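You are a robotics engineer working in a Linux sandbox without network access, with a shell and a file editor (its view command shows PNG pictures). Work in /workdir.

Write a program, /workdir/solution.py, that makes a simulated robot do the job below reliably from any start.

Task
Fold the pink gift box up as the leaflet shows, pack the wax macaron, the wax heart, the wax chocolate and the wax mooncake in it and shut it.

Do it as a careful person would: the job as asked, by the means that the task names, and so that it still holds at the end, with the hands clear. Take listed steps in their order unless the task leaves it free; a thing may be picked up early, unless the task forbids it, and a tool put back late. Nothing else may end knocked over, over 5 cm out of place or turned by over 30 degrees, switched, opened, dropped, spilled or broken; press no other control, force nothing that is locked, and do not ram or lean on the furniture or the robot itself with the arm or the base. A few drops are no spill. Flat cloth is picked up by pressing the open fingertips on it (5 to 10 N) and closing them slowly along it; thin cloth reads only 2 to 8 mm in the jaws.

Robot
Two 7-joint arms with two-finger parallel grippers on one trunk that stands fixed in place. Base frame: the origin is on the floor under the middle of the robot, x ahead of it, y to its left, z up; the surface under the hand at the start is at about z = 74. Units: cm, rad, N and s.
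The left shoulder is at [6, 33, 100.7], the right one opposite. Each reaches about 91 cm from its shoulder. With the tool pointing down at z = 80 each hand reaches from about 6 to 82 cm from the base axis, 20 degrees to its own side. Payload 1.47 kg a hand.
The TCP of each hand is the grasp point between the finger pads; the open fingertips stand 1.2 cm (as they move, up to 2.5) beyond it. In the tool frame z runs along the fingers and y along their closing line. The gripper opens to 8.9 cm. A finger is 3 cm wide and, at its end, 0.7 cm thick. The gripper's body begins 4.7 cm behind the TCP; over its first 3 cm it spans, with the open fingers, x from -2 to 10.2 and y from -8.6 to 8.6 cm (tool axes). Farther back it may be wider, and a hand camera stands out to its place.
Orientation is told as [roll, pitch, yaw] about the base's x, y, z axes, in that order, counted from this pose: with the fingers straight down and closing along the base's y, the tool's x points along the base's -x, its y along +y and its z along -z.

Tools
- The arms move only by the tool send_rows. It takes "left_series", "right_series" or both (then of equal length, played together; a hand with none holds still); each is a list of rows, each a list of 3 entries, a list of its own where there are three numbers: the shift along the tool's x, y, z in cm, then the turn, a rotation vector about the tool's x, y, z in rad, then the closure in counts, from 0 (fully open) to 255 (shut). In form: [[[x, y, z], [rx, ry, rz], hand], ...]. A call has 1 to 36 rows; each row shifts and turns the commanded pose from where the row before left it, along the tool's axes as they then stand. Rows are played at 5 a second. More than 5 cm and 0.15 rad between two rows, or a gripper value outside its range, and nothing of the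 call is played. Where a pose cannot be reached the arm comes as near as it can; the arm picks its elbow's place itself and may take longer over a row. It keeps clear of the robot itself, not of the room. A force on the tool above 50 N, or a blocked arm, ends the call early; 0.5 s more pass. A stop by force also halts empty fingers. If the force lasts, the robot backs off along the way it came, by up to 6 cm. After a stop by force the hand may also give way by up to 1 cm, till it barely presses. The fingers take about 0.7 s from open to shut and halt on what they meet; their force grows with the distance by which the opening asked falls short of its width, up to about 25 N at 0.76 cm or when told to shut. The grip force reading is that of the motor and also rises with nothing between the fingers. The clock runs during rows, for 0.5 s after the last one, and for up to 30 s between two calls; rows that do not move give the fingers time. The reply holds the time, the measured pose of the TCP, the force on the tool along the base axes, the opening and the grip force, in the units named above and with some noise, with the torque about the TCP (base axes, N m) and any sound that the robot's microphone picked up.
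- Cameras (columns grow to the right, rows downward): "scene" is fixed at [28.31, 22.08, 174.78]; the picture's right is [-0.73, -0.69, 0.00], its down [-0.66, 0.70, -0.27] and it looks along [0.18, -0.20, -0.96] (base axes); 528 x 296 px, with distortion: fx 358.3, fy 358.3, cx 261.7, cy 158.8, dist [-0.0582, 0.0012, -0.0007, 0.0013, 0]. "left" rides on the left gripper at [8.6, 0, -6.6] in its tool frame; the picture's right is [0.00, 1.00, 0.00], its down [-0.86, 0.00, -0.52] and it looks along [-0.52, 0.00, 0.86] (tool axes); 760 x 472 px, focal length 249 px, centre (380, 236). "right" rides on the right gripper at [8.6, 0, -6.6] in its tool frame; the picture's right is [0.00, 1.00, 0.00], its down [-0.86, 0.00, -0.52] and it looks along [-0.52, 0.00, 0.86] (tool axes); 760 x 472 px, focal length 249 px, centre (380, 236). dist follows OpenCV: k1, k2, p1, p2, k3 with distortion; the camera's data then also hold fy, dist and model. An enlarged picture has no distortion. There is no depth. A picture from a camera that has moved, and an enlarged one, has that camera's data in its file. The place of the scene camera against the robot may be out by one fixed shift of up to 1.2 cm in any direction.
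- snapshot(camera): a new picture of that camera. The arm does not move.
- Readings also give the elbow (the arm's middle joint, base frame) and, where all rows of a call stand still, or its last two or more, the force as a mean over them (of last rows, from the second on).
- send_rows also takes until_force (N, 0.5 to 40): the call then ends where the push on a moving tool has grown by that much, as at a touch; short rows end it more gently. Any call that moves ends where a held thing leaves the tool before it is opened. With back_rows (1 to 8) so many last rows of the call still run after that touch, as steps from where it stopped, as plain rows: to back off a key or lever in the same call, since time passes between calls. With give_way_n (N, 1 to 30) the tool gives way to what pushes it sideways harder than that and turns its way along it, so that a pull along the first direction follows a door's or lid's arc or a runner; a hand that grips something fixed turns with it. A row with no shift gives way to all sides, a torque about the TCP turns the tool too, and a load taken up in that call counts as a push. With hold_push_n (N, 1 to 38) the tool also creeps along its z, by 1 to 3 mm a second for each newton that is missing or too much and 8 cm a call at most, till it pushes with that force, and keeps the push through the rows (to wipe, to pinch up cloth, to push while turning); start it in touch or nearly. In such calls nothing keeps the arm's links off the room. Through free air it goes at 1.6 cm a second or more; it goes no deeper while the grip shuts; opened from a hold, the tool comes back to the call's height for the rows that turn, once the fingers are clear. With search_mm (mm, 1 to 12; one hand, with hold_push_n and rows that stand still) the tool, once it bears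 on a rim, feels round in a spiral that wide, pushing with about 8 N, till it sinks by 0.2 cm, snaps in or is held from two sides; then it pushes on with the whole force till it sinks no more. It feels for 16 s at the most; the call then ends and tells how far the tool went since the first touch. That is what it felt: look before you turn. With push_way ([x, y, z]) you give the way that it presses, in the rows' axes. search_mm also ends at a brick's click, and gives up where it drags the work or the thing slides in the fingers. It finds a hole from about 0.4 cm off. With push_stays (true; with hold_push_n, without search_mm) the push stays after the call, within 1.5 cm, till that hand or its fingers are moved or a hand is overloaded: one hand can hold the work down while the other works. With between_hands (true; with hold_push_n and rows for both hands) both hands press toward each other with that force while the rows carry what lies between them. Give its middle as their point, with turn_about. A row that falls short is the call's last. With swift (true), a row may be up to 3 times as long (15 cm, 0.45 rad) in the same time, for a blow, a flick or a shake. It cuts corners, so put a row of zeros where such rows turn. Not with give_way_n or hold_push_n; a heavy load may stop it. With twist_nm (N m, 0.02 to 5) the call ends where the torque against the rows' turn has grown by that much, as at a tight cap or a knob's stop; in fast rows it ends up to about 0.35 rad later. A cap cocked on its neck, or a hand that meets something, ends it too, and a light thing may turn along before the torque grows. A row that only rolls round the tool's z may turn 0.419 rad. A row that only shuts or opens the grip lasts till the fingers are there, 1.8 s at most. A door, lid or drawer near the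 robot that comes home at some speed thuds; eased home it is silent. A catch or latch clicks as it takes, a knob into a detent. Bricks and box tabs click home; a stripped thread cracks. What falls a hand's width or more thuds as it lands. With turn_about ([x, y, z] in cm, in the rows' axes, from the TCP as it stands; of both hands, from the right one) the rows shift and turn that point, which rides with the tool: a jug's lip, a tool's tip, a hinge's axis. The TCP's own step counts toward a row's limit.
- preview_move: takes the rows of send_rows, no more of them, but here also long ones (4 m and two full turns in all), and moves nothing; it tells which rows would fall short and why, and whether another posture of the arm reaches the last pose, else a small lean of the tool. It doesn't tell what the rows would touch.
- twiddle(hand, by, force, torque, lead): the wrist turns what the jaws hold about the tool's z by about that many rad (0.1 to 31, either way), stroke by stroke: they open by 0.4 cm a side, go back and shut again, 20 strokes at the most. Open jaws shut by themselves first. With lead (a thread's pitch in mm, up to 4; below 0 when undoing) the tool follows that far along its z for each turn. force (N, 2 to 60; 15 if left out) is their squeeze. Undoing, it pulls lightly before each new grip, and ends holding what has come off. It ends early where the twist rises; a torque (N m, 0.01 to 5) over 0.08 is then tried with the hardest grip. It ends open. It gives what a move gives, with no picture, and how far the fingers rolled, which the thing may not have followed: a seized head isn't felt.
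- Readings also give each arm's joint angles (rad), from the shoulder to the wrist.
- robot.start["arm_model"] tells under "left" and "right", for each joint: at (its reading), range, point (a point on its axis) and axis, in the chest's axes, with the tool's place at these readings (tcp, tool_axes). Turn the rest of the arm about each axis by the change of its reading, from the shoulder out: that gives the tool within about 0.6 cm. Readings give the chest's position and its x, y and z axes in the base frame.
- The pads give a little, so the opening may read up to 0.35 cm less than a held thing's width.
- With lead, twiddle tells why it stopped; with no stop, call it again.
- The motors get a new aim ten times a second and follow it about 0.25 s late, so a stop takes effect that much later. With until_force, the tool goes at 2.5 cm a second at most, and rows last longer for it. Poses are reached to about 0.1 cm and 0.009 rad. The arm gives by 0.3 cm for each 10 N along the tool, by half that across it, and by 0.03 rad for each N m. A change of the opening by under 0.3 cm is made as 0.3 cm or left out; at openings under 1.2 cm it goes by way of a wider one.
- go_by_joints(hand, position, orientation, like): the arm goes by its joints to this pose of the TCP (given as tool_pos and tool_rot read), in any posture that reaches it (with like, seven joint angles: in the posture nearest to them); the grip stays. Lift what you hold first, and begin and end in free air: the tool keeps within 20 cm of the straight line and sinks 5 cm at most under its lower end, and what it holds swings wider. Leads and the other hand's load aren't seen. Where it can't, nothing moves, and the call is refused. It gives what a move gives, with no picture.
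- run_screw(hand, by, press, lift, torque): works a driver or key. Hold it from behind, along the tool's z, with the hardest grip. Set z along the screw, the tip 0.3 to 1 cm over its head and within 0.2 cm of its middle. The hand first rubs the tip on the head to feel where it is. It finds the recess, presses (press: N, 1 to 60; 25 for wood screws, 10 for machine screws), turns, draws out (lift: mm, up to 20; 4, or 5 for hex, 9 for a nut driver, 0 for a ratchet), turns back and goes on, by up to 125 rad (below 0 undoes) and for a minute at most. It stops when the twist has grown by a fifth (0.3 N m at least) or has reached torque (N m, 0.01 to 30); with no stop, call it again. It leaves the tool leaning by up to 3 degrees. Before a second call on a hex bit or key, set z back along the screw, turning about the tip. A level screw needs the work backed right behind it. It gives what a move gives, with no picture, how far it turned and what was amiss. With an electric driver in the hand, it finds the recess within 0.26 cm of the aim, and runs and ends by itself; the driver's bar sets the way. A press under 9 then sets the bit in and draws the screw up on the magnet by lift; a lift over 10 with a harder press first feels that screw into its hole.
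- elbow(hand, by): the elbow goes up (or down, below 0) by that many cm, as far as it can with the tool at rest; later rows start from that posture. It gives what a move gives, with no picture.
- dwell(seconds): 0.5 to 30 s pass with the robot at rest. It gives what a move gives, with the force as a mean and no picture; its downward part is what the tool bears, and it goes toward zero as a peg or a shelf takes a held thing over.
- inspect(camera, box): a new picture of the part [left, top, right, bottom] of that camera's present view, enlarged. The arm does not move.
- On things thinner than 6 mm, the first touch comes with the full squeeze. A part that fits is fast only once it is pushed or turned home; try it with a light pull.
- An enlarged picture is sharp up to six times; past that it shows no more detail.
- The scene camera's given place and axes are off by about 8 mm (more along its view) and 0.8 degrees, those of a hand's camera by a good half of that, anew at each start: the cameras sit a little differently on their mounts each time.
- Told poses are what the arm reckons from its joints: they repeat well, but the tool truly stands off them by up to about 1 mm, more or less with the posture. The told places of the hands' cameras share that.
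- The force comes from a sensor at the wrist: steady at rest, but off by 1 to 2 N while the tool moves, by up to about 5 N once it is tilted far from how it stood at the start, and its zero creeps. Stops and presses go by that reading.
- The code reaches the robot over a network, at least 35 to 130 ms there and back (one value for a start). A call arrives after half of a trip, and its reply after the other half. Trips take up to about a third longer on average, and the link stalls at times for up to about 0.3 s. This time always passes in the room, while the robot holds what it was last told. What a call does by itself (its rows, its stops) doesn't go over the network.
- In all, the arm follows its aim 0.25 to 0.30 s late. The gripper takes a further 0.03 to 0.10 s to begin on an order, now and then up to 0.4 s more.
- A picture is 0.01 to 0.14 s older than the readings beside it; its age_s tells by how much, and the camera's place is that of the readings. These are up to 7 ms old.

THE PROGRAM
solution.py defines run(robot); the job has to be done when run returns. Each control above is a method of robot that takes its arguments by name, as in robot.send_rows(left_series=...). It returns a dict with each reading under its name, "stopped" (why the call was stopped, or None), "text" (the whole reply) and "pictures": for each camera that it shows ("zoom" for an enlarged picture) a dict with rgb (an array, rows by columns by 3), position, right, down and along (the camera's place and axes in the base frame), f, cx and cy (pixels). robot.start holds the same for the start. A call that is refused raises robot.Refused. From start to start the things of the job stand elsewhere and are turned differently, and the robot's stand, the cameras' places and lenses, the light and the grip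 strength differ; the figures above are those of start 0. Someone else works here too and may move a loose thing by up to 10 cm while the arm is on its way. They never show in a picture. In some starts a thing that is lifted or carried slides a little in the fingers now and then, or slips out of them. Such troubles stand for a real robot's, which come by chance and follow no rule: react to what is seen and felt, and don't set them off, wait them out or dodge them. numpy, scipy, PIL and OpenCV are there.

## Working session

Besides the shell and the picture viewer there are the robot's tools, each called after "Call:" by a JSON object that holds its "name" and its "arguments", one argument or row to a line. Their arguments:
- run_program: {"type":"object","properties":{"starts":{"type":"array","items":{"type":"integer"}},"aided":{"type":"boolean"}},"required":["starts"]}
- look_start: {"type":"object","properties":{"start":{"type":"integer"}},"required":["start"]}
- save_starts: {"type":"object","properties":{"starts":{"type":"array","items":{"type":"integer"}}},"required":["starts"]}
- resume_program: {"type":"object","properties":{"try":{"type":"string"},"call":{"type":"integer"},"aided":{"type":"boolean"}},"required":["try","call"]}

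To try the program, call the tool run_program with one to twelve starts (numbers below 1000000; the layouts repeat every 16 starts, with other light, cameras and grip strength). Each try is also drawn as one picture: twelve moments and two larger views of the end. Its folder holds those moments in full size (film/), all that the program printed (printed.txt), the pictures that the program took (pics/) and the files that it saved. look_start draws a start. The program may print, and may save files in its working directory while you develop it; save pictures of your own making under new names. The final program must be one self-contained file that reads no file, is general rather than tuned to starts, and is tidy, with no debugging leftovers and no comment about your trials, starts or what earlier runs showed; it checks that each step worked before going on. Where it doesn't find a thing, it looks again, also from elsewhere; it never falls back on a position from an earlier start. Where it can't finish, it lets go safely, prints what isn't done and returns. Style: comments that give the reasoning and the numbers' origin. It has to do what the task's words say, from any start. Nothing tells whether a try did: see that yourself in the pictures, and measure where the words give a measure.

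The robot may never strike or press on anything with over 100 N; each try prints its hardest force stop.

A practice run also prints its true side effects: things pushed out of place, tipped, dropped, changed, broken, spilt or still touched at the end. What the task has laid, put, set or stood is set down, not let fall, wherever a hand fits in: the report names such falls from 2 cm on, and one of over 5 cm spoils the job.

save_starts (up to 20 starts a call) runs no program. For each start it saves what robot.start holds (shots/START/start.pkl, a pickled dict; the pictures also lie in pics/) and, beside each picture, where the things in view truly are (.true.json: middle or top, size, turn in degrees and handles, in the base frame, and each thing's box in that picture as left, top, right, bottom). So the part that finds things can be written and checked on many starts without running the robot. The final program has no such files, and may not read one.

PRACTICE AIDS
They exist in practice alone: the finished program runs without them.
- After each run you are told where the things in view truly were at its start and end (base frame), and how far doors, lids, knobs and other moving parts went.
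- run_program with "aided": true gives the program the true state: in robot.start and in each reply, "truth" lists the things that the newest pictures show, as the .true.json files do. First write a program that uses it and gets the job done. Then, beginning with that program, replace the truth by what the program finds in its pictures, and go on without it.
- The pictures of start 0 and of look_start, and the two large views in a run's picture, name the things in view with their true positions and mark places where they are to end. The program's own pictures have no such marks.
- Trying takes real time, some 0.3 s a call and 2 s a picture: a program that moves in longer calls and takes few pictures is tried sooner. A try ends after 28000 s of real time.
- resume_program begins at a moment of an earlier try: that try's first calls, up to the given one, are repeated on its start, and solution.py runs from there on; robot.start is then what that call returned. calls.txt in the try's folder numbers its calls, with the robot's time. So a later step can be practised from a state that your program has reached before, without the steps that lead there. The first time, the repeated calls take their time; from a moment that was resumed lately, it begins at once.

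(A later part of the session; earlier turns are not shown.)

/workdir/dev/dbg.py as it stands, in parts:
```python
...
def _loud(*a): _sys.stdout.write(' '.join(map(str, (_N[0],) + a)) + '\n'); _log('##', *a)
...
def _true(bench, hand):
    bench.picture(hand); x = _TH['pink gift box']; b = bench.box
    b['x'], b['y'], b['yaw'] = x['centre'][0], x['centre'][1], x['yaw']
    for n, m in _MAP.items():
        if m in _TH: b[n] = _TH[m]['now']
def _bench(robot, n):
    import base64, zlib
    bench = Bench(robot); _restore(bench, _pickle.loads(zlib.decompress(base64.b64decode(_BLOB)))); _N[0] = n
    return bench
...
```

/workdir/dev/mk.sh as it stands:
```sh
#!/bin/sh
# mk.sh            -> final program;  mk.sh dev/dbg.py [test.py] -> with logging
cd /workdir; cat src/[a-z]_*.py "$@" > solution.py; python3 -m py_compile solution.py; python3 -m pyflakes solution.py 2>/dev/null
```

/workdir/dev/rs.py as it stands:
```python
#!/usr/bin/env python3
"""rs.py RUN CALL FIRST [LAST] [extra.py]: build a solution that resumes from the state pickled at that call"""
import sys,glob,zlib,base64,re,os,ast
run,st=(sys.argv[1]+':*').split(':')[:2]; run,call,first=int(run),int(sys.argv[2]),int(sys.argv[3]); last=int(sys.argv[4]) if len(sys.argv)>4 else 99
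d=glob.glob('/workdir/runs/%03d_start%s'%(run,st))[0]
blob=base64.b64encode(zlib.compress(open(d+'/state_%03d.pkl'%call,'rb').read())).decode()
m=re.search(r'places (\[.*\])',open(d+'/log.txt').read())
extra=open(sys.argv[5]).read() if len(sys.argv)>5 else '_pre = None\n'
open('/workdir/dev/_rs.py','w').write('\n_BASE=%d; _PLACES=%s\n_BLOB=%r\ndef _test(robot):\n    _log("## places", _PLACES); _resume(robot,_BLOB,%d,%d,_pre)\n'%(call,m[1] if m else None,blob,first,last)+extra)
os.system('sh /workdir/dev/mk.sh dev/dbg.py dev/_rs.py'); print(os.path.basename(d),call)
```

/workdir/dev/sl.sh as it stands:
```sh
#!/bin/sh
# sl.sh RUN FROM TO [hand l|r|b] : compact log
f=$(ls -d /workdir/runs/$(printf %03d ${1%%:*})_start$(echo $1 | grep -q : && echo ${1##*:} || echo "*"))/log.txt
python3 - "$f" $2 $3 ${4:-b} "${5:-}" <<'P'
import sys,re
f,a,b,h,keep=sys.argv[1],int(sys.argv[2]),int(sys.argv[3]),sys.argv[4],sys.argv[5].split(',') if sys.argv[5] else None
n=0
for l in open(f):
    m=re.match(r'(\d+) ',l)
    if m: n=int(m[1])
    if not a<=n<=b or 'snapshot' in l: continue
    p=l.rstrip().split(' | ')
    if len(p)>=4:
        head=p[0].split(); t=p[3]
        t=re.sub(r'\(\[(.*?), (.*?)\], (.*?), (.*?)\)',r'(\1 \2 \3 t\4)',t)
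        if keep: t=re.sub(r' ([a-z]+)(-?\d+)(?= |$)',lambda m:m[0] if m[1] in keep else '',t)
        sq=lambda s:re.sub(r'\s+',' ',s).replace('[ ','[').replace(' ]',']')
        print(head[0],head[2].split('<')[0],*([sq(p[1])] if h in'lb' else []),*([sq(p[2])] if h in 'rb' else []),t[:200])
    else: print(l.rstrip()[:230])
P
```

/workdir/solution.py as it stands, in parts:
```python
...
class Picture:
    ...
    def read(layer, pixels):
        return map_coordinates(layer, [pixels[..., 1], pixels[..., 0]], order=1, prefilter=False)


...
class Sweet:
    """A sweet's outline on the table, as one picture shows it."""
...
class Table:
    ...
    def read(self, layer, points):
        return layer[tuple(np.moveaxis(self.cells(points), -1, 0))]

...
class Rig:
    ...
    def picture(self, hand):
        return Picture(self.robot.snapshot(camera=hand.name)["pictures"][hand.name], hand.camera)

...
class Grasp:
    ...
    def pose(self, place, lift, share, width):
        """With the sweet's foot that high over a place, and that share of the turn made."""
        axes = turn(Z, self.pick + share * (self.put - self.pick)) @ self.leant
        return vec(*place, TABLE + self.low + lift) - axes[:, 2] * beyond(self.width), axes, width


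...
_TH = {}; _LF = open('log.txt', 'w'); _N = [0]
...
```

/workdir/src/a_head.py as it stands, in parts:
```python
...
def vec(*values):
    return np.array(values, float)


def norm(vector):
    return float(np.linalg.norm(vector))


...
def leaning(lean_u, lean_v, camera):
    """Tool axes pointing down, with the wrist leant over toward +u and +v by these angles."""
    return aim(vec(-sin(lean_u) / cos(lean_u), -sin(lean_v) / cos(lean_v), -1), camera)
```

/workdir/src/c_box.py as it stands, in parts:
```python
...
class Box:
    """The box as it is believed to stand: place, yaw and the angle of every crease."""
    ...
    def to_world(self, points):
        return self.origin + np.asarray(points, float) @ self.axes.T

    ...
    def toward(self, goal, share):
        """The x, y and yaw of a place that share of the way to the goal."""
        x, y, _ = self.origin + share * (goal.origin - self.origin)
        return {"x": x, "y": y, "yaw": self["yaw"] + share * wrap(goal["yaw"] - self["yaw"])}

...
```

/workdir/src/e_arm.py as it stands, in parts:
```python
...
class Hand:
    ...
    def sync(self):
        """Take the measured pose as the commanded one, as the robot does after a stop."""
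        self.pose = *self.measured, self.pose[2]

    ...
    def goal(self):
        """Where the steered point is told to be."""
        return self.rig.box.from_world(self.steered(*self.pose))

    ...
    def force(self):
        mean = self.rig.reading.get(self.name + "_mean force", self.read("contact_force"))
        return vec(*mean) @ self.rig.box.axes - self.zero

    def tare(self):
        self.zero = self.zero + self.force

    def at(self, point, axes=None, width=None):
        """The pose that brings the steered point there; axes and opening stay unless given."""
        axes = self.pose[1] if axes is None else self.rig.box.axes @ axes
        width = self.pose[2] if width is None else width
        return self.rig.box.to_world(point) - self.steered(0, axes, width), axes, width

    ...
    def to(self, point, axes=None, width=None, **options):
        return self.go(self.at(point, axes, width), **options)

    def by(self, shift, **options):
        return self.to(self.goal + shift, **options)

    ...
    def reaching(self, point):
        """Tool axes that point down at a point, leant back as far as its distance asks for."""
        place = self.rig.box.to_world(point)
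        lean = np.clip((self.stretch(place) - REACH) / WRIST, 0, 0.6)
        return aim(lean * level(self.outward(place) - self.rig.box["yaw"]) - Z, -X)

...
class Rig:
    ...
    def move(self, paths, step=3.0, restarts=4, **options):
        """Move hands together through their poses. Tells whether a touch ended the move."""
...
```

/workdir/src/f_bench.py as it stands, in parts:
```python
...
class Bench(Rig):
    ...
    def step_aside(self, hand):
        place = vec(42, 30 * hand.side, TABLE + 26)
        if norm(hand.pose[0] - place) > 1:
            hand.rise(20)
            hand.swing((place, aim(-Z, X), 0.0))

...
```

```bash
cd /workdir; cat > /tmp/x.py <<'EOF'
_pre=None
def _test(robot):
    b=_bench(robot,_BASE); L,R=b.hands
    def tr():
        _true(b,L); return vec(b.box['x'],b.box['y'],b.box['yaw']%360)
    def slide(d,pushes,vs,**opt):
        t0=tr(); goal=Box(*(t0+d))
        points={L:vec(0,vs[0],0),R:vec(0,vs[1],0)}
        axes={h:h.reaching(p) for h,p in points.items()}
        b.move({h:[h.at(points[h]+3*Z,axes[h])] for h in b.hands})
        for h,push in zip(b.hands,pushes):
            h.tare(); h.to(points[h]-0.5*Z,step=0.4,until_force=2); points[h]=h.goal-push/20*Z
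        b.move({h:[h.at(points[h])]*3 for h in b.hands}); f0=[h.force[2].round(1) for h in b.hands]
        way=max(norm(goal.to_world(p)-b.box.to_world(p)) for p in points.values())
        paths={h:[] for h in b.hands}
        for place in [b.box.toward(goal,s) for s in np.linspace(0,1,int(way)+3)]:
            b.box.state.update(place)
            for h in b.hands: paths[h].append(h.at(points[h],axes[h]))
        st=b.move(paths,**opt); f=[h.force.round(1) for h in b.hands]
        b.move({h:[h.at(h.goal+3*Z)] for h in b.hands})
        _loud(pushes,vs,opt,'asked',d,'got',tr()-t0,'f0',*f0,'F',*f,'STOP' if st else '')
    for pushes,vs,opt in (((6,6),(-1,19),dict(until_force=10)),((3,3),(-1,19),dict(until_force=10)),((6,6),(-1,19),{}),((6,6),(-12,19),dict(until_force=10)),((3,3),(-12,19),dict(until_force=10))):
        for d in (vec(0,0,15),vec(0,0,-15),vec(-4,0,12),vec(4,0,-12)):
            slide(d,pushes,vs,**opt)
EOF
python3 dev/rs.py 75:4 14 0 0 /tmp/x.py
```

```text
075_start4 14
```

Call:
{"name": "resume_program", "arguments": {
  "try": "075_start4",
  "call": 14,
  "aided": true
}}

```text
start 4: the program ran to its end; ended at 235 s after 160 calls; force stops 0; side effects: none; picture: runs/076_start4/film.png
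truly, at the start (base frame, cm): pink gift box middle [59.9, -5.9, 74.1], turned 150.0 degrees; wax macaron middle [58.1, 17.1, 75.0], turned -20.0 degrees; pink gift box inside top [59.9, -6.1, 74.3], turned 150.0 degrees; wax heart middle [75.4, 27.1, 74.9], turned -45.0 degrees; wax chocolate middle [66.9, -28.0, 74.8], turned 38.0 degrees; wax mooncake middle [48.8, -35.3, 74.9], turned -70.0 degrees; pink gift box right lid wing middle [44.8, -15.0, 74.1], turned to 0.0 degrees (shut 90.0, open 0.0); pink gift box lid flap middle [48.9, -25.1, 74.1], turned to 0.0 degrees (shut 90.0, open 0.0); pink gift box lid middle [52.3, -19.1, 74.1], turned to -0.0 degrees (shut 90.0, open 0.0); pink gift box right back ear middle [47.7, -7.9, 74.1], turned to 0.0 degrees (shut 90.0, open 0.0); pink gift box back wall middle [56.0, -12.8, 74.1], turned to -0.0 degrees (shut 90.0, open 0.0); core pin middle [52.0, 35.5, 77.3], turned -90.0 degrees; pink gift box left lid wing middle [59.7, -23.6, 74.1], turned to 0.0 degrees (shut 90.0, open 0.0); core pin middle [52.0, 39.5, 77.3], turned -90.0 degrees; pink gift box right front ear middle [55.6, 5.8, 74.1], turned to -0.0 degrees (shut 90.0, open 0.0); pink gift box right side middle [51.6, -1.1, 74.1], turned to 0.0 degrees (shut 90.0, open 0.0)
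truly, at the end (base frame, cm): pink gift box middle [59.6, -5.6, 74.2], turned 165.0 degrees; wax macaron middle [58.1, 17.1, 75.0], turned -20.0 degrees; pink gift box inside top [59.5, -5.8, 74.3], turned 165.0 degrees; wax heart middle [75.4, 27.1, 74.9], turned -45.0 degrees; wax chocolate middle [66.9, -28.0, 74.8], turned 38.0 degrees; wax mooncake middle [48.8, -35.3, 74.9], turned -70.0 degrees; pink gift box inner wall middle [62.7, 6.4, 74.2], turned to 0.1 degrees (shut 90.0, open 0.0); pink gift box wall top middle [62.1, 4.2, 74.1], turned to -0.0 degrees (shut 90.0, open 0.0); pink gift box lid flap middle [54.0, -27.0, 74.2], turned to 0.4 degrees (shut 90.0, open 0.0); pink gift box lid middle [55.7, -20.4, 74.2], turned to -0.0 degrees (shut 90.0, open 0.0); pink gift box front wall middle [61.5, 2.0, 74.2], turned to -0.0 degrees (shut 90.0, open 0.0); pink gift box left lid wing middle [64.0, -22.8, 74.2], turned to 0.2 degrees (shut 90.0, open 0.0); pink gift box right lid wing middle [47.3, -18.4, 74.2], turned to 0.2 degrees (shut 90.0, open 0.0); pink gift box left front ear middle [70.9, -0.3, 74.2], turned to 0.0 degrees (shut 90.0, open 0.0); pink gift box right front ear middle [52.3, 4.5, 74.2], turned to 0.0 degrees (shut 90.0, open 0.0); pink gift box back wall middle [57.6, -13.3, 74.2], turned to 0.0 degrees (shut 90.0, open 0.0)
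truly, parts that move: pink gift box right lid wing turns from 90 (shut) to 0 (open) degrees: 0 at the start, 0 to 0.2 on the way, 0.2 at the end; pink gift box lid flap turns from 90 (shut) to 0 (open) degrees: 0 at the start, 0 to 0.4 on the way, 0.4 at the end; pink gift box lid turns from 90 (shut) to 0 (open) degrees: -0 at the start, -0 to -0 on the way, -0 at the end; pink gift box right back ear turns from 90 (shut) to 0 (open) degrees: 0 at the start, 0 to 0.2 on the way, 0.2 at the end; pink gift box back wall turns from 90 (shut) to 0 (open) degrees: -0 at the start, -0 to -0 on the way, 0 at the end; pink gift box left lid wing turns from 90 (shut) to 0 (open) degrees: 0 at the start, 0 to 0.2 on the way, 0.2 at the end; pink gift box right front ear turns from 90 (shut) to 0 (open) degrees: -0 at the start, -0 to -0 on the way, 0 at the end; pink gift box right side turns from 90 (shut) to 0 (open) degrees: 0 at the start, 0 to 0.2 on the way, 0.2 at the end
 [ 0.7 -0.4  2.8] [0.  0.2 0.1] STOP
30 (6, 6) (-1, 19) {'until_force': 10} asked [  0.   0. -15.] got [ 0.1  0.1 -3. ] f0 3.8 5.9 F [ 0.9 -0.3  1. ] [-0.2  0.   0.4] STOP
38 (6, 6) (-1, 19) {'until_force': 10} asked [-4.  0. 12.] got [-1.8 -0.4  6. ] f0 4.0 6.2 F [0.2 0.7 0.9] [-0.3  0.3  0.4] STOP
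46 (6, 6) (-1, 19) {'until_force': 10} asked [  4.   0. -12.] got [ 0.9  0.1 -3. ] f0 4.0 6.2 F [ 0.6 -0.2  1.7] [0.3 0.4 0.8] STOP
54 (3, 3) (-1, 19) {'until_force': 10} asked [ 0.  0. 15.] got [ 0.2 -0.1  3. ] f0 1.6 2.5 F [ 0.4 -0.4  3. ] [-0.3  0.9  3.2] STOP
62 (3, 3) (-1, 19) {'until_force': 10} asked [  0.   0. -15.] got [ 0.   0.1 -6. ] f0 1.7 2.5 F [ 0.3 -0.2  2.9] [1.8 0.4 4.3] STOP
70 (3, 3) (-1, 19) {'until_force': 10} asked [-4.  0. 12.] got [-0.8 -0.2  3. ] f0 2.8 2.2 F [1.8 0.2 3.5] [-0.1  1.   3.3] STOP
78 (3, 3) (-1, 19) {'until_force': 10} asked [  4.   0. -12.] got [ 2.1  0.7 -5. ] f0 1.6 2.6 F [ 1.3 -0.6  2.7] [-0.5  0.6  3.5] STOP
86 (6, 6) (-1, 19) {} asked [ 0.  0. 15.] got [ 0.5 -0.1  6. ] f0 4.3 5.7 F [-1.2 -0.2  4.9] [3.7 0.7 7.6] 
94 (6, 6) (-1, 19) {} asked [  0.   0. -15.] got [ 0.   0.2 -5. ] f0 3.7 6.3 F [1.1 0.5 5.5] [-2.7  1.   5.7] 
102 (6, 6) (-1, 19) {} asked [-4.  0. 12.] got [-1.9 -0.3  6. ] f0 4.1 6.1 F [-2.4 -0.2  5.6] [ 1.  -2.3  5.2] 
110 (6, 6) (-1, 19) {} asked [  4.   0. -12.] got [ 2.6  0.5 -7. ] f0 4.3 6.0 F [1.9 1.5 6.5] [-1.   2.4  6.7] 
118 (6, 6) (-12, 19) {'until_force': 10} asked [ 0.  0. 15.] got [0.4 0.  3. ] f0 4.0 6.0 F [0.5 0.3 1.3] [ 0.3 -0.   0.8] STOP
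126 (6, 6) (-12, 19) {'until_force': 10} asked [  0.   0. -15.] got [ 0.1  0.  -4. ] f0 3.8 5.9 F [0.4 0.7 0.8] [0.3 0.3 1.1] STOP
134 (6, 6) (-12, 19) {'until_force': 10} asked [-4.  0. 12.] got [-2.6 -0.1  8. ] f0 3.6 6.0 F [-1.9  0.4  4.7] [ 1.8 -1.8  5.9] 
142 (6, 6) (-12, 19) {'until_force': 10} asked [  4.   0. -12.] got [ 0.8  0.  -2. ] f0 4.0 6.3 F [ 0.6 -0.4  3.8] [0.2 0.6 0.7] STOP
150 (3, 3) (-12, 19) {'until_force': 10} asked [ 0.  0. 15.] got [ 0.   0.1 10. ] f0 1.7 4.1 F [-1.8 -0.3  3.3] [ 2.7 -0.3  5.4] 
158 (3, 3) (-12, 19) {'until_force': 10} asked [  0.   0. -15.] got [ 0.2 -0.1 -1. ] f0 2.3 3.6 F [-0.2  0.3  1.6] [-0.2  0.9  2.5] STOP
166 (3, 3) (-12, 19) {'until_force': 10} asked [-4.  0. 12.] got [-1.9 -0.2  6. ] f0 1.5 3.9 F [-1.6 -0.2  2.5] [-0.4 -1.   3.6] 
174 (3, 3) (-12, 19) {'until_force': 10} asked [  4.   0. -12.] got [ 0.5  0.1 -2. ] f0 2.1 2.3 F [-1.  -0.4  2.2] [ 1.2 -0.   2.9] STOP
174 end calls 174 clock 234.7 real 235
```

```bash
cd /workdir; cat > /tmp/x.py <<'EOF'
_pre=None
def _test(robot):
    b=_bench(robot,_BASE); L,R=b.hands; h=R
    b.step_aside(L)
    def tr():
        _true(b,h); return vec(b.box['x'],b.box['y'],b.box['yaw']%360)
    def drag(d,push,axes,w=0.0,n=1,step=1,**opt):
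        t0=tr(); h.to(vec(0,1,2)-d/2,axes,w); h.tare(); h.to(vec(0,1,-0.5)-d/2,step=0.4,until_force=2); h.by(-push/20*Z); p0=h.tip; fs=[]; st=False
        for i in range(n):
            st|=h.by(d/n,step=step,**opt); fs.append(h.force.round(0))
        p=h.tip-p0; h.sync(); h.by(2*Z); ax=b.box.axes.copy(); t=tr()-t0
        _loud(push,w,n,step,opt,'asked',d[:2],'finger',p[:2],'box',(vec(*t[:2],0)@ax)[:2],t[2],'F',*fs[::max(1,n//4)],'STOP' if st else '')
    D=leaning(0,0,-X)
    for kw in (dict(),dict(n=20),dict(until_force=6),dict(until_force=15),dict(hold_push_n=6),dict(step=4)):
        for d in (5*X,-5*X): drag(d,8,D,**kw)
    for kw in (dict(),dict(until_force=6)):
        for d in (5*X,-5*X): drag(d,8,leaning(0,0,Y),**kw)
        for d in (5*X,-5*X): drag(d,8,leaning(15,15,-X),**kw)
EOF
python3 dev/rs.py 75:4 14 0 0 /tmp/x.py
```

```text
075_start4 14
```

Call:
{"name": "resume_program", "arguments": {
  "try": "075_start4",
  "call": 14,
  "aided": true
}}

```text
start 4: the program ran to its end; ended at 192 s after 180 calls; force stops 0; side effects: none; picture: runs/077_start4/film.png
truly, at the start (base frame, cm): pink gift box middle [59.9, -5.9, 74.1], turned 150.0 degrees; wax macaron middle [58.1, 17.1, 75.0], turned -20.0 degrees; pink gift box inside top [59.9, -6.1, 74.3], turned 150.0 degrees; wax heart middle [75.4, 27.1, 74.9], turned -45.0 degrees; wax chocolate middle [66.9, -28.0, 74.8], turned 38.0 degrees; wax mooncake middle [48.8, -35.3, 74.9], turned -70.0 degrees; pink gift box right lid wing middle [44.8, -15.0, 74.1], turned to 0.0 degrees (shut 90.0, open 0.0); pink gift box lid flap middle [48.9, -25.1, 74.1], turned to 0.0 degrees (shut 90.0, open 0.0); pink gift box lid middle [52.3, -19.1, 74.1], turned to -0.0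 degrees (shut 90.0, open 0.0); pink gift box right back ear middle [47.7, -7.9, 74.1], turned to 0.0 degrees (shut 90.0, open 0.0); pink gift box back wall middle [56.0, -12.8, 74.1], turned to -0.0 degrees (shut 90.0, open 0.0); core pin middle [52.0, 35.5, 77.3], turned -90.0 degrees; pink gift box left lid wing middle [59.7, -23.6, 74.1], turned to 0.0 degrees (shut 90.0, open 0.0); core pin middle [52.0, 39.5, 77.3], turned -90.0 degrees; pink gift box right front ear middle [55.6, 5.8, 74.1], turned to -0.0 degrees (shut 90.0, open 0.0); pink gift box right side middle [51.6, -1.1, 74.1], turned to 0.0 degrees (shut 90.0, open 0.0)
truly, at the end (base frame, cm): pink gift box middle [62.7, -2.6, 74.1], turned 151.0 degrees; wax macaron middle [58.1, 17.1, 75.0], turned -20.0 degrees; pink gift box inside top [62.6, -2.8, 74.3], turned 151.0 degrees; wax heart middle [75.4, 27.1, 74.9], turned -45.0 degrees; wax chocolate middle [66.9, -28.0, 74.8], turned 38.0 degrees; wax mooncake middle [48.8, -35.3, 74.9], turned -70.0 degrees; pink gift box right side middle [54.3, 2.0, 74.2], turned to 0.4 degrees (shut 90.0, open 0.0); pink gift box back wall middle [58.9, -9.5, 74.2], turned to 0.0 degrees (shut 90.0, open 0.0); pink gift box right back ear middle [50.5, -4.8, 74.2], turned to 0.5 degrees (shut 90.0, open 0.0); pink gift box front wall middle [66.5, 4.3, 74.2], turned to 0.0 degrees (shut 90.0, open 0.0); pink gift box right front ear middle [58.2, 9.0, 74.2], turned to 0.3 degrees (shut 90.0, open 0.0); pink gift box wall top middle [67.6, 6.3, 74.2], turned to 0.0 degrees (shut 90.0, open 0.0); pink gift box left side middle [71.1, -7.3, 74.2], turned to 0.4 degrees (shut 90.0, open 0.0); pink gift box lid middle [55.3, -16.0, 74.2], turned to -0.0 degrees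 (shut 90.0, open 0.0); pink gift box left back ear middle [67.3, -14.1, 74.2], turned to 0.4 degrees (shut 90.0, open 0.0); pink gift box inner wall middle [68.7, 8.2, 74.2], turned to 0.0 degrees (shut 90.0, open 0.0)
truly, parts that move: pink gift box right lid wing turns from 90 (shut) to 0 (open) degrees: 0 at the start, 0 to 0.1 on the way, 0.1 at the end; pink gift box lid flap turns from 90 (shut) to 0 (open) degrees: 0 at the start, 0 to 0 on the way, 0 at the end; pink gift box lid turns from 90 (shut) to 0 (open) degrees: -0 at the start, -0.1 to -0 on the way, -0 at the end; pink gift box right back ear turns from 90 (shut) to 0 (open) degrees: 0 at the start, 0 to 0.5 on the way, 0.5 at the end; pink gift box back wall turns from 90 (shut) to 0 (open) degrees: -0 at the start, -0 to 0.1 on the way, 0 at the end; pink gift box left lid wing turns from 90 (shut) to 0 (open) degrees: 0 at the start, 0 to 0 on the way, 0 at the end; pink gift box right front ear turns from 90 (shut) to 0 (open) degrees: -0 at the start, -0 to 0.3 on the way, 0.3 at the end; pink gift box right side turns from 90 (shut) to 0 (open) degrees: 0 at the start, 0 to 0.4 on the way, 0.4 at the end
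23 8 0.0 1 1 {} asked [5. 0.] finger [4.79 0.01] box [ 3.46 -0.2 ] 2.0 F [-2.  1.  6.] 
30 8 0.0 1 1 {} asked [-5. -0.] finger [-4.9 -0. ] box [-4.02 -0.1 ] -2.0 F [ 3. -1.  8.] 
56 8 0.0 20 1 {} asked [5. 0.] finger [4.81 0.03] box [ 3.68 -0.18] 1.0 F [-2. -0.  5.] [-3. -0.  6.] [-3.  0.  7.] [-3.  1.  7.] 
82 8 0.0 20 1 {} asked [-5. -0.] finger [-4.97 -0.07] box [-4.06 -0.31] -1.0 F [2. 1. 6.] [ 3. -0.  7.] [ 3. -1.  7.] [3. 0. 8.] 
89 8 0.0 1 1 {'until_force': 6} asked [5. 0.] finger [0.31 0.08] box [ 0.36 -0.02] 0.0 F [0. 0. 1.] STOP
96 8 0.0 1 1 {'until_force': 6} asked [-5. -0.] finger [-0.24 -0.05] box [-0.43 -0.25] 0.0 F [0. 0. 1.] STOP
103 8 0.0 1 1 {'until_force': 15} asked [5. 0.] finger [4.82 0.05] box [ 3.46 -0.2 ] 1.0 F [-2.  0.  6.] 
110 8 0.0 1 1 {'until_force': 15} asked [-5. -0.] finger [-3.18  0.05] box [-2.63 -0.2 ] -1.0 F [-1.  0.  2.] STOP
117 8 0.0 1 1 {'hold_push_n': 6} asked [5. 0.] finger [4.89 0.03] box [ 3.6  -0.23] 3.0 F [-2.  0.  6.] 
124 8 0.0 1 1 {'hold_push_n': 6} asked [-5. -0.] finger [-4.95 -0.05] box [-3.62 -0.16] -2.0 F [3. 0. 6.] 
131 8 0.0 1 4 {} asked [5. 0.] finger [4.91 0.01] box [ 2.69 -0.11] 1.0 F [-2.  0.  6.] 
138 8 0.0 1 4 {} asked [-5. -0.] finger [-4.91  0.08] box [-2.86 -0.16] -1.0 F [2. 2. 7.] 
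145 8 0.0 1 1 {} asked [5. 0.] finger [ 4.95 -0.06] box [ 3.46 -0.26] 1.0 F [-3.  0.  7.] 
152 8 0.0 1 1 {} asked [-5. -0.] finger [-4.94 -0.12] box [-3.75 -0.18] -2.0 F [ 3. -1.  8.] 
159 8 0.0 1 1 {} asked [5. 0.] finger [ 4.85 -0.06] box [ 4.13 -0.16] 2.0 F [-2.  0.  5.] 
166 8 0.0 1 1 {} asked [-5. -0.] finger [-4.91 -0.14] box [-4.34 -0.15] -1.0 F [3. 0. 7.] 
173 8 0.0 1 1 {'until_force': 6} asked [5. 0.] finger [ 0.25 -0.05] box [ 0.27 -0.08] 0.0 F [-0. -0.  0.] STOP
180 8 0.0 1 1 {'until_force': 6} asked [-5. -0.] finger [-0.15 -0.02] box [-0.35 -0.19] 0.0 F [-0.  0.  1.] STOP
187 8 0.0 1 1 {'until_force': 6} asked [5. 0.] finger [ 0.49 -0.  ] box [ 0.54 -0.16] 0.0 F [ 0. -0.  2.] STOP
194 8 0.0 1 1 {'until_force': 6} asked [-5. -0.] finger [-0.44 -0.15] box [-0.44 -0.24] 0.0 F [-1.  0.  2.] STOP
194 end calls 194 clock 191.6 real 232
```

```bash
cd /workdir; cat > /tmp/x.py <<'EOF'
_pre=None
def _test(robot):
    b=_bench(robot,_BASE); L,R=b.hands
    def tr():
        _true(b,L); return vec(b.box['x'],b.box['y'],b.box['yaw']%360)
    def slide(d,push,lean,step):
        t0=tr(); goal=Box(*(t0+d))
        points={L:vec(0,-12,0),R:vec(0,19,0)}
        axes={h:leaning(lean,-lean,-X) for h in b.hands}
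        b.move({h:[h.at(points[h]+2*Z,axes[h])] for h in b.hands})
        for h in b.hands:
            h.tare(); h.to(points[h]-0.5*Z,step=0.4,until_force=2); points[h]=h.goal-push/20*Z
        way=max(norm(goal.to_world(p)-b.box.to_world(p)) for p in points.values())
        paths={h:[] for h in b.hands}
        for place in [b.box.toward(goal,s) for s in np.r_[0,np.linspace(0,1,int(way/step)+3)]]:
            b.box.state.update(place)
            for h in b.hands: paths[h].append(h.at(points[h],axes[h]))
        st=b.move(paths); f=[h.force[2].round(0) for h in b.hands]
        b.move({h:[h.at(h.goal+2*Z)] for h in b.hands})
        return (tr()-t0).round(1),f
    for push,lean,step in ((7,0,1),(7,6,1),(7,15,1),(7,6,0.4),(4,6,1),(11,6,1)):
        _loud(push,lean,step,*['%s %d %d'%(r[0],*r[1]) for r in [slide(d,push,lean,step) for d in (vec(0,0,15),vec(-5,0,-15),vec(0,3,15),vec(5,-3,-15))]])
EOF
python3 dev/rs.py 75:4 14 0 0 /tmp/x.py
```

```text
075_start4 14
```

Call:
{"name": "resume_program", "arguments": {
  "try": "075_start4",
  "call": 14,
  "aided": true
}}

```text
start 4: the program ran to its end; ended at 239 s after 168 calls; force stops 0; side effects: none; picture: runs/078_start4/film.png
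truly, at the start (base frame, cm): pink gift box middle [59.9, -5.9, 74.1], turned 150.0 degrees; wax macaron middle [58.1, 17.1, 75.0], turned -20.0 degrees; pink gift box inside top [59.9, -6.1, 74.3], turned 150.0 degrees; wax heart middle [75.4, 27.1, 74.9], turned -45.0 degrees; wax chocolate middle [66.9, -28.0, 74.8], turned 38.0 degrees; wax mooncake middle [48.8, -35.3, 74.9], turned -70.0 degrees; pink gift box right lid wing middle [44.8, -15.0, 74.1], turned to 0.0 degrees (shut 90.0, open 0.0); pink gift box lid flap middle [48.9, -25.1, 74.1], turned to 0.0 degrees (shut 90.0, open 0.0); pink gift box lid middle [52.3, -19.1, 74.1], turned to -0.0 degrees (shut 90.0, open 0.0); pink gift box right back ear middle [47.7, -7.9, 74.1], turned to 0.0 degrees (shut 90.0, open 0.0); pink gift box back wall middle [56.0, -12.8, 74.1], turned to -0.0 degrees (shut 90.0, open 0.0); core pin middle [52.0, 35.5, 77.3], turned -90.0 degrees; pink gift box left lid wing middle [59.7, -23.6, 74.1], turned to 0.0 degrees (shut 90.0, open 0.0); core pin middle [52.0, 39.5, 77.3], turned -90.0 degrees; pink gift box right front ear middle [55.6, 5.8, 74.1], turned to -0.0 degrees (shut 90.0, open 0.0); pink gift box right side middle [51.6, -1.1, 74.1], turned to 0.0 degrees (shut 90.0, open 0.0)
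truly, at the end (base frame, cm): pink gift box middle [60.8, -3.3, 74.2], turned 163.0 degrees; wax macaron middle [58.1, 17.1, 75.0], turned -20.0 degrees; pink gift box inside top [60.7, -3.5, 74.3], turned 163.0 degrees; wax heart middle [75.4, 27.1, 74.9], turned -45.0 degrees; wax chocolate middle [66.9, -28.0, 74.8], turned 38.0 degrees; wax mooncake middle [48.8, -35.3, 74.9], turned -70.0 degrees; pink gift box lid flap middle [54.3, -24.5, 74.2], turned to 0.2 degrees (shut 90.0, open 0.0); pink gift box inner wall middle [64.4, 8.6, 74.1], turned to 0.1 degrees (shut 90.0, open 0.0); pink gift box wall top middle [63.8, 6.4, 74.2], turned to -0.1 degrees (shut 90.0, open 0.0); pink gift box lid middle [56.3, -17.9, 74.2], turned to 0.0 degrees (shut 90.0, open 0.0); pink gift box front wall middle [63.1, 4.2, 74.2], turned to -0.0 degrees (shut 90.0, open 0.0); pink gift box left front ear middle [72.3, 1.5, 74.2], turned to 0.0 degrees (shut 90.0, open 0.0); pink gift box right lid wing middle [48.0, -15.6, 74.2], turned to 0.4 degrees (shut 90.0, open 0.0); pink gift box left lid wing middle [64.5, -20.6, 74.2], turned to 0.3 degrees (shut 90.0, open 0.0); pink gift box back wall middle [58.5, -10.8, 74.2], turned to 0.0 degrees (shut 90.0, open 0.0); pink gift box right front ear middle [54.0, 7.1, 74.2], turned to 0.0 degrees (shut 90.0, open 0.0)
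truly, parts that move: pink gift box right lid wing turns from 90 (shut) to 0 (open) degrees: 0 at the start, 0 to 0.4 on the way, 0.4 at the end; pink gift box lid flap turns from 90 (shut) to 0 (open) degrees: 0 at the start, 0 to 0.2 on the way, 0.2 at the end; pink gift box lid turns from 90 (shut) to 0 (open) degrees: -0 at the start, -0 to -0 on the way, 0 at the end; pink gift box right back ear turns from 90 (shut) to 0 (open) degrees: 0 at the start, 0 to 0 on the way, 0 at the end; pink gift box back wall turns from 90 (shut) to 0 (open) degrees: -0 at the start, -0 to -0 on the way, 0 at the end; pink gift box left lid wing turns from 90 (shut) to 0 (open) degrees: 0 at the start, 0 to 0.3 on the way, 0.3 at the end; pink gift box right front ear turns from 90 (shut) to 0 (open) degrees: -0 at the start, -0 to -0 on the way, 0 at the end; pink gift box right side turns from 90 (shut) to 0 (open) degrees: 0 at the start, 0 to 0 on the way, 0 at the end
42 7 0 1 [ 0.4  0.  10. ] 5 9 [ -3.7  -0.3 -11. ] 6 7 [ 0.4  2.6 11. ] 6 9 [ 3.4 -1.8 -9. ] 8 6
70 7 6 1 [ 0.2 -0.1 11. ] 5 8 [ -3.7  -0.1 -11. ] 5 6 [ 0.4  2.4 11. ] 5 8 [ 3.  -1.5 -8. ] 7 6
98 7 15 1 [ 0.2 -0.1 11. ] 4 7 [ -3.8  -0.3 -11. ] 5 7 [ 0.4  2.4 11. ] 4 8 [ 3.4 -1.9 -9. ] 6 6
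126 7 6 0.4 [ 0.5 -0.1 11. ] 4 8 [ -4.2  -0.1 -12. ] 5 7 [ 0.4  2.6 11. ] 4 8 [ 3.2 -1.8 -8. ] 6 6
154 4 6 1 [ 0.1 -0.1 10. ] 4 5 [ -3.5  -0.2 -10. ] 4 5 [ 0.4  2.4 11. ] 4 6 [ 2.8 -1.8 -7. ] 5 5
182 11 6 1 [0.4 0.  9. ] 6 11 [ -3.7  -0.2 -10. ] 6 9 [ 0.5  2.5 11. ] 5 11 [ 3.4 -1.9 -9. ] 8 8
182 end calls 182 clock 239.3 real 377
```

```bash
cd /workdir; grep '^##' runs/075_start6/log.txt | sed -n '8,22p' | cut -c1-200; sh dev/sl.sh 75:6 455 510 l x | cut -c1-150 | tail -42
```

```text
##   ! 262 roll_front:1367 heard: click, click stopped in row 1 (left hand): the held thing left the tool; the commanded pose is now the measured one
## look 291 stand_by:952 s0.87 [51.83  0.51  2.23] err [-0.07  0.11 -0.77] fw87/89 wt90/91 iw90/88
## plan 293 right chocolate [ 62.4 -31.2] -> [57.6 12.4] pick 82 put 176 lean 0
## plan 316 right mooncake [ 54.9 -28.8] -> [47.6 12.4] pick 34 put 32 lean 0
## look 362 stand_by:952 s0.91 [51.78  0.48  1.9 ] err [-0.02  0.08 -0.1 ] bw44/0 lid2/1
## look 421 stand_by:952 s0.92 [51.8   0.46  1.46] err [-0.    0.16 -0.54] bw38/44 lid2/0 fw98/97 nw99/98 fla37/38
## plan 422 left macaron [57.  24.3] -> [55.1 -2.2] pick 90 put 91 lean 0
## plan 436 left heart [70.3 27.5] -> [48.7 -2.3] pick -14 put 91 lean 0
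## plan 451 left heart [48.6 -0.9] -> [48.7 -2.3] pick -48 put 91 lean 0
## seek 474 heart
## plan 475 left chocolate [56.3 11.2] -> [54.7  2.5] pick 73 put 91 lean 0
## plan 489 left mooncake [47.7 12.4] -> [48.6  2.3] pick 63 put 91 lean 0
## plan 509 left heart [47.6 -2.2] -> [ 47.5 -13.6] pick 99 put 104 lean -34
## seek 522 heart
## plan 523 left heart [47.6 -2.7] -> [ 47.5 -13.6] pick 19 put 104 lean 24
464 carry:1159 l [1.58 2.87 12.99] F[0.2 -0.2 -0.8] w0.00 (50.0 -10.2 -165.0 t0)
466 rise:699 l [1.61 2.9 19.89] F[0.3 -0. -1.4] w0.00 (50.0 -10.2 -165.0 t0)
467 swing:705 l [5.78 -18.7 21.63] F[-0.1 -0.3 -1.1] w0.00 (50.0 -10.2 -165.0 t0)
468 swing:705 l [5.77 -18.7 21.63] F[-0.2 -0.1 -1.2] w0.00 (50.0 -10.2 -165.0 t0)
471 swing:705 l [-2.77 -23.49 23.54] F[-0.3 -0.2 -0.9] w0.00 (50.0 -10.2 -165.0 t0)
472 swing:705 l [-2.75 -23.46 23.56] F[-0.1 -0.1 -0.8] w0.00 (50.0 -10.2 -165.0 t0)
## seek 474 heart
carried mac[ 53.8 -11.7][-0.   0.1] hea[47.7 -2.2][ 0.4 -0.6] cho[56.3 11.2][-0.  0.] moo[47.7 12.3][ 0. -0.]
475 swing:705 l [-2.75 -23.46 23.56] F[-0.1 -0.3 -0.9] w0.00 (50.0 -10.2 -165.0 t0)
## plan 475 left chocolate [56.3 11.2] -> [54.7  2.5] pick 73 put 91 lean 0
476 swing:705 l [-4.72 -10.68 12.28] F[-0.1 -0.2 -0.7] w0.00 (50.0 -10.2 -165.0 t0)
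477 swing:709 l [-4.74 -10.65 12.67] F[-0.1 -0.2 -0.8] w6.52 (50.0 -10.2 -165.0 t0)
479 pick_up:1112 l [-4.8 -10.71 5.69] F[-0.1 -0.1 -0.9] w6.52 (50.0 -10.2 -165.0 t0)
481 pick_up:1112 l [-4.79 -10.74 3.32] F[-0.1 0. -0.6] w6.52 (50.0 -10.2 -165.0 t0)
482 pick_up:1113 l [-4.8 -10.75 0.67] F[-0.1 -0.1 -0.8] w6.52 (50.0 -10.2 -165.0 t0)
483 grip:648 l [-4.81 -10.74 0.25] F[-0.1 -0.2 -0.8] w4.81 (50.0 -10.2 -165.0 t0)
484 put_down:1128 l [-2.96 -2.04 5.01] F[-0.3 -0.2 -1.2] w4.81 (50.0 -10.2 -165.0 t0)
485 put_down:1131 l [-3.04 -2.01 0.26] F[-0.2 -0.2 -0.6] w4.81 (50.0 -10.2 -165.0 t0)
486 grip:648 l [-3.04 -2.01 0.54] F[-0.1 -0.1 -0.7] w5.60 (50.0 -10.2 -165.0 t0)
487 rise:699 l [-3. -2.06 9.01] F[-0.1 0. -0.8] w5.60 (50.0 -10.2 -165.0 t0)
488 carry:1159 l [-1.44 2.88 13.03] F[-0.2 -0.2 -0.9] w0.00 (50.0 -10.2 -165.0 t0)
carried mac[ 53.8 -11.7][-0.   0.1] hea[47.7 -2.2][ 0.4 -0.6] cho[54.7  2.6][-0.1  0.1] moo[47.7 12.4][0.  0.1]
## plan 489 left mooncake [47.7 12.4] -> [48.6  2.3] pick 63 put 91 lean 0
490 swing:705 l [3.78 -12.08 12.31] F[-0.2 0. -0.8] w0.00 (50.0 -10.2 -165.0 t0)
491 swing:709 l [3.78 -12.04 12.63] F[-0.1 -0.1 -0.8] w5.72 (50.0 -10.2 -165.0 t0)
493 pick_up:1112 l [3.78 -11.99 5.64] F[-0.1 -0.1 -0.8] w5.72 (50.0 -10.2 -165.0 t0)
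495 pick_up:1112 l [3.78 -12.01 3.28] F[-0.2 -0.1 -0.8] w5.72 (50.0 -10.2 -165.0 t0)
496 pick_up:1113 l [3.8 -12.01 0.66] F[-0.3 -0.1 -0.7] w5.72 (50.0 -10.2 -165.0 t0)
497 grip:648 l [3.81 -12.01 0.37] F[-0.2 -0.2 -0.7] w4.08 (50.0 -10.2 -165.0 t0)
498 put_down:1128 l [3.22 -1.96 5.09] F[-0.4 -0.2 -1.5] w4.08 (50.0 -10.2 -165.0 t0)
499 put_down:1131 l [3.17 -1.95 0.37] F[-0.2 -0.1 -0.4] w4.08 (50.0 -10.2 -165.0 t0)
500 grip:648 l [3.16 -1.95 0.51] F[-0.1 -0.1 -0.8] w4.92 (50.0 -10.2 -165.0 t0)
501 rise:699 l [3.24 -1.96 9.01] F[-0.1 -0.2 -0.5] w4.92 (50.0 -10.2 -165.0 t0)
502 carry:1159 l [1.62 3. 13.01] F[-0.2 0. -1.2] w0.00 (50.0 -10.2 -165.0 t0)
carried mac[ 53.8 -11.7][-0.   0.1] hea[47.7 -2.2][ 0.5 -0.2] cho[54.8  2.5][-0.  0.] moo[48.6  2.3][0.  0.1]
504 rise:699 l [1.66 2.94 13.89] F[-0.1 -0.3 -1.3] w0.00 (50.0 -10.2 -165.0 t0)
505 swing:705 l [0. -4. 16.02] F[-0.1 -0.4 -1.1] w0.00 (50.0 -10.2 -165.0 t0)
506 swing:705 l [0.04 -3.97 16.] F[-0.3 -0.6 -1.2] w0.00 (50.0 -10.2 -165.0 t0)
look 508 stand_by:952 s0.90 [ 49.93 -10.16  14.65] err [-0.07  0.04 -0.35]
509 swing:705 l [-5.4 -13.71 16.01] F[-0.6 -0.2 -0.9] w0.00 (50.0 -10.2 -165.0 t0)
## plan 509 left heart [47.6 -2.2] -> [ 47.5 -13.6] pick 99 put 104 lean -34
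510 swing:705 l [0.34 -8.17 13.14] F[-0.5 -0.6 -1.] w0.00 (50.0 -10.2 -165.0 t0)
```

```bash
cd /workdir; sh dev/sl.sh 75:6 430 464 l x | cut -c1-190; ls runs/075_start6/pics | sed -n '1,200p' | tr '\n' ' '
```

```text
430 grip:648 l [-5.67 -23.73 0.32] F[0. -0.1 -0.7] w4.20 (51.8 0.3 -178.0 t0)
431 put_down:1128 l [-3.17 2.74 4.94] F[-0.2 0. -1.3] w4.20 (51.8 0.3 -178.0 t0)
432 put_down:1131 l [-3.25 2.77 0.58] F[0.1 -0.2 -0.3] w4.20 (51.8 0.3 -178.0 t0)
433 grip:648 l [-3.25 2.77 0.75] F[0. -0.2 -0.8] w5.04 (51.8 0.3 -178.0 t0)
434 rise:699 l [-3.27 2.74 9.05] F[-0. -0.3 -0.7] w5.07 (51.8 0.3 -178.0 t0)
435 carry:1159 l [-1.53 2.98 13.02] F[-0.3 -0.1 -0.7] w0.00 (51.8 0.3 -178.0 t0)
carried mac[55.1 -2.4][ 0.  -0.1] hea[70.3 27.5][-0.1  0.3] cho[57.6 12.5][-0.1  0.1] moo[47.7 12.3][-0.  0.]
## plan 436 left heart [70.3 27.5] -> [48.7 -2.3] pick -14 put 91 lean 0
437 swing:705 l [-18.95 -26.84 12.3] F[-0. -0.1 -1.1] w0.00 (51.8 0.3 -178.0 t0)
438 swing:709 l [-19.01 -26.79 12.56] F[-0.1 -0.1 -0.9] w5.47 (51.8 0.3 -178.0 t0)
440 pick_up:1112 l [-18.88 -26.86 5.64] F[0.1 -0.1 -0.3] w5.47 (51.8 0.3 -178.0 t0)
442 pick_up:1112 l [-18.81 -26.86 3.16] F[0.2 -0.1 -1.4] w5.47 (51.8 0.3 -178.0 t0)
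443 pick_up:1113 l [-18.85 -26.85 0.6] F[0.1 -0.1 -1.] w5.47 (51.8 0.3 -178.0 t0)
444 grip:648 l [-18.84 -26.84 0.33] F[0. 0. -0.8] w3.69 (51.8 0.3 -178.0 t0)
445 put_down:1128 l [-2.08 -4.37 5.17] F[-0.2 -0.3 -1.3] w3.65 (51.0 -2.7 -179.0 t0)
446 put_down:1128 l [3.2 2.69 4.78] F[-0.2 -0.4 -1.1] w3.65 (49.6 -9.9 -163.0 t0)
447 put_down:1131 l [3.25 2.69 4.24] F[-0.2 -0.4 -0.3] w3.65 (49.6 -9.9 -163.0 t0)
448 grip:648 l [3.25 2.69 4.3] F[-0.1 -0.2 -0.8] w4.52 (49.7 -9.9 -163.0 t0)
449 rise:699 l [3.29 2.65 8.99] F[-0. -0.2 -0.6] w4.52 (49.7 -9.9 -163.0 t0)
450 carry:1159 l [1.63 2.95 12.95] F[-0.1 -0.1 -1.3] w0.00 (49.7 -9.9 -163.0 t0)
## plan 451 left heart [48.6 -0.9] -> [48.7 -2.3] pick -48 put 91 lean 0
452 swing:705 l [3.05 1.07 12.38] F[-0. -0.1 -1.] w0.00 (49.7 -9.9 -163.0 t0)
453 swing:709 l [3.05 1.07 12.62] F[-0. -0. -1.] w5.40 (49.7 -9.9 -163.0 t0)
455 pick_up:1112 l [3.07 0.87 5.6] F[-0.2 -0.3 -0.7] w5.40 (49.7 -9.9 -163.0 t0)
457 pick_up:1112 l [3.25 0.62 3.16] F[-0.3 -0.3 -0.6] w5.40 (49.7 -9.9 -163.0 t0)
458 pick_up:1113 l [3.24 0.62 0.84] F[-0.2 -0.1 -1.] w5.40 (49.7 -9.9 -163.0 t0)
459 grip:648 l [3.24 0.62 0.6] F[-0.1 -0.1 -0.9] w3.59 (49.7 -9.9 -163.0 t0)
460 put_down:1128 l [3.22 2.75 4.77] F[-0.3 0. -1.2] w3.59 (50.0 -10.1 -165.0 t0)
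461 put_down:1131 l [3.23 2.76 4.64] F[0.2 -0.5 -0.3] w3.59 (50.0 -10.2 -165.0 t0)
462 grip:648 l [3.26 2.68 4.69] F[-0.2 -0.2 -0.8] w4.41 (50.0 -10.2 -165.0 t0)
463 rise:699 l [3.25 2.66 8.91] F[-0.7 0. -1.1] w4.41 (50.0 -10.2 -165.0 t0)
464 carry:1159 l [1.58 2.87 12.99] F[0.2 -0.2 -0.8] w0.00 (50.0 -10.2 -165.0 t0)
000_left.json 000_left.png 000_right.json 000_right.png 000_scene.json 000_scene.png 006_left.json 006_left.png 007_right.json 007_right.png 011_left.json 011_left.png 012_right.json 012_right.png 016_left.json 016_left.png 017_right.json 017_right.png 032_left.json 032_left.png 033_right.json 033_right.png 048_left.json 048_left.png 049_right.json 049_right.png 050_left.json 050_left.png 051_right.json 051_right.png 055_left.json 055_left.png 056_right.json 056_right.png 060_left.json 060_left.png 061_right.json 061_right.png 063_left.json 063_left.png 074_right.json 074_right.png 108_right.json 108_right.png 151_left.json 151_left.png 152_right.json 152_right.png 155_left.json 155_left.png 165_right.json 165_right.png 171_right.json 171_right.png 179_right.json 179_right.png 190_left.json 190_left.png 196_left.json 196_left.png 204_left.json 204_left.png 205_right.json 205_right.png 208_right.json 208_right.png 218_left.json 218_left.png 252_left.json 252_left.png 253_right.json 253_right.png 257_right.json 257_right.png 272_left.json 272_left.png 328_left.json 328_left.png 329_right.json 329_right.png 335_right.json 335_right.png 337_right.json 337_right.png 347_right.json 347_right.png 353_left.json 353_left.png 354_right.json 354_right.png 359_right.json 359_right.png 361_right.json 361_right.png 371_right.json 371_right.png 377_left.json 377_left.png 378_right.json 378_right.png 383_left.json 383_left.png 404_left.json 404_left.png 405_right.json 405_right.png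 409_left.json 409_left.png 468_left.json 468_left.png 469_right.json 469_right.png 474_left.json 474_left.png 476_left.json 476_left.png 485_left.json 485_left.png 488_left.json 488_left.png 490_left.json 490_left.png 501_left.json 501_left.png 504_left.json 504_left.png 506_left.json 506_left.png 515_left.json 515_left.png 519_left.json 519_left.png 520_right.json 520_right.png 524_left.json 524_left.png 525_right.json 525_right.png 529_left.json 529_left.png 531_left.json 531_left.png 540_left.json 540_left.png 543_left.json 543_left.png 545_left.json 545_left.png 555_left.json 555_left.png 559_left.json 559_left.png 560_right.json 560_right.png 564_left.json 564_left.png 569_left.json 569_left.png 570_right.json 570_right.png 573_left.json 573_left.png 574_right.json 574_right.png 578_left.json 578_left.png 584_left.json 584_left.png 585_right.json 585_right.png 588_left.json 588_left.png 589_right.json 589_right.png 593_left.json 593_left.png 598_left.json 598_left.png 599_right.json 599_right.png 602_left.json 602_left.png 603_right.json 603_right.png 607_left.json 607_left.png 613_left.json 613_left.png 614_right.json 614_right.png 617_left.json 617_left.png 618_right.json 618_right.png 622_left.json 622_left.png 627_left.json 627_left.png 628_right.json 628_right.png 
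```

```bash
cd /workdir; cat > /tmp/x.py <<'EOF'
_pre=None
def _test(robot):
    b=_bench(robot,_BASE); h=b.left; b.sweets['macaron']=Sweet('macaron',b.sweets['macaron'].outline-b.sweets['macaron'].centre+vec(55.1,-2.4))
    h.pose=*h.pose[:2],0.0
    def rep():
        b.picture(h); t=_TH['wax heart']; tip=b.box.to_world(h.tip)
        _loud('tip',h.tip,'heart-tip',vec(*t['centre'])-tip,t.get('tilt'),'w',h.read('width'),'box',_TH['pink gift box']['centre'][:2])
    rep()
    place,axes,_=h.pose; p0=h.goal
    for i in range(1,9):
        h.to(p0+(vec(-3,-11,0.35)-p0)*i/8+Z*min(i,4.8),step=1.6); rep()
EOF
python3 dev/rs.py 75:6 421 0 0 /tmp/x.py; sed -i 's/^_BASE=421/_BASE=444/' solution.py
```

```text
075_start6 421
```

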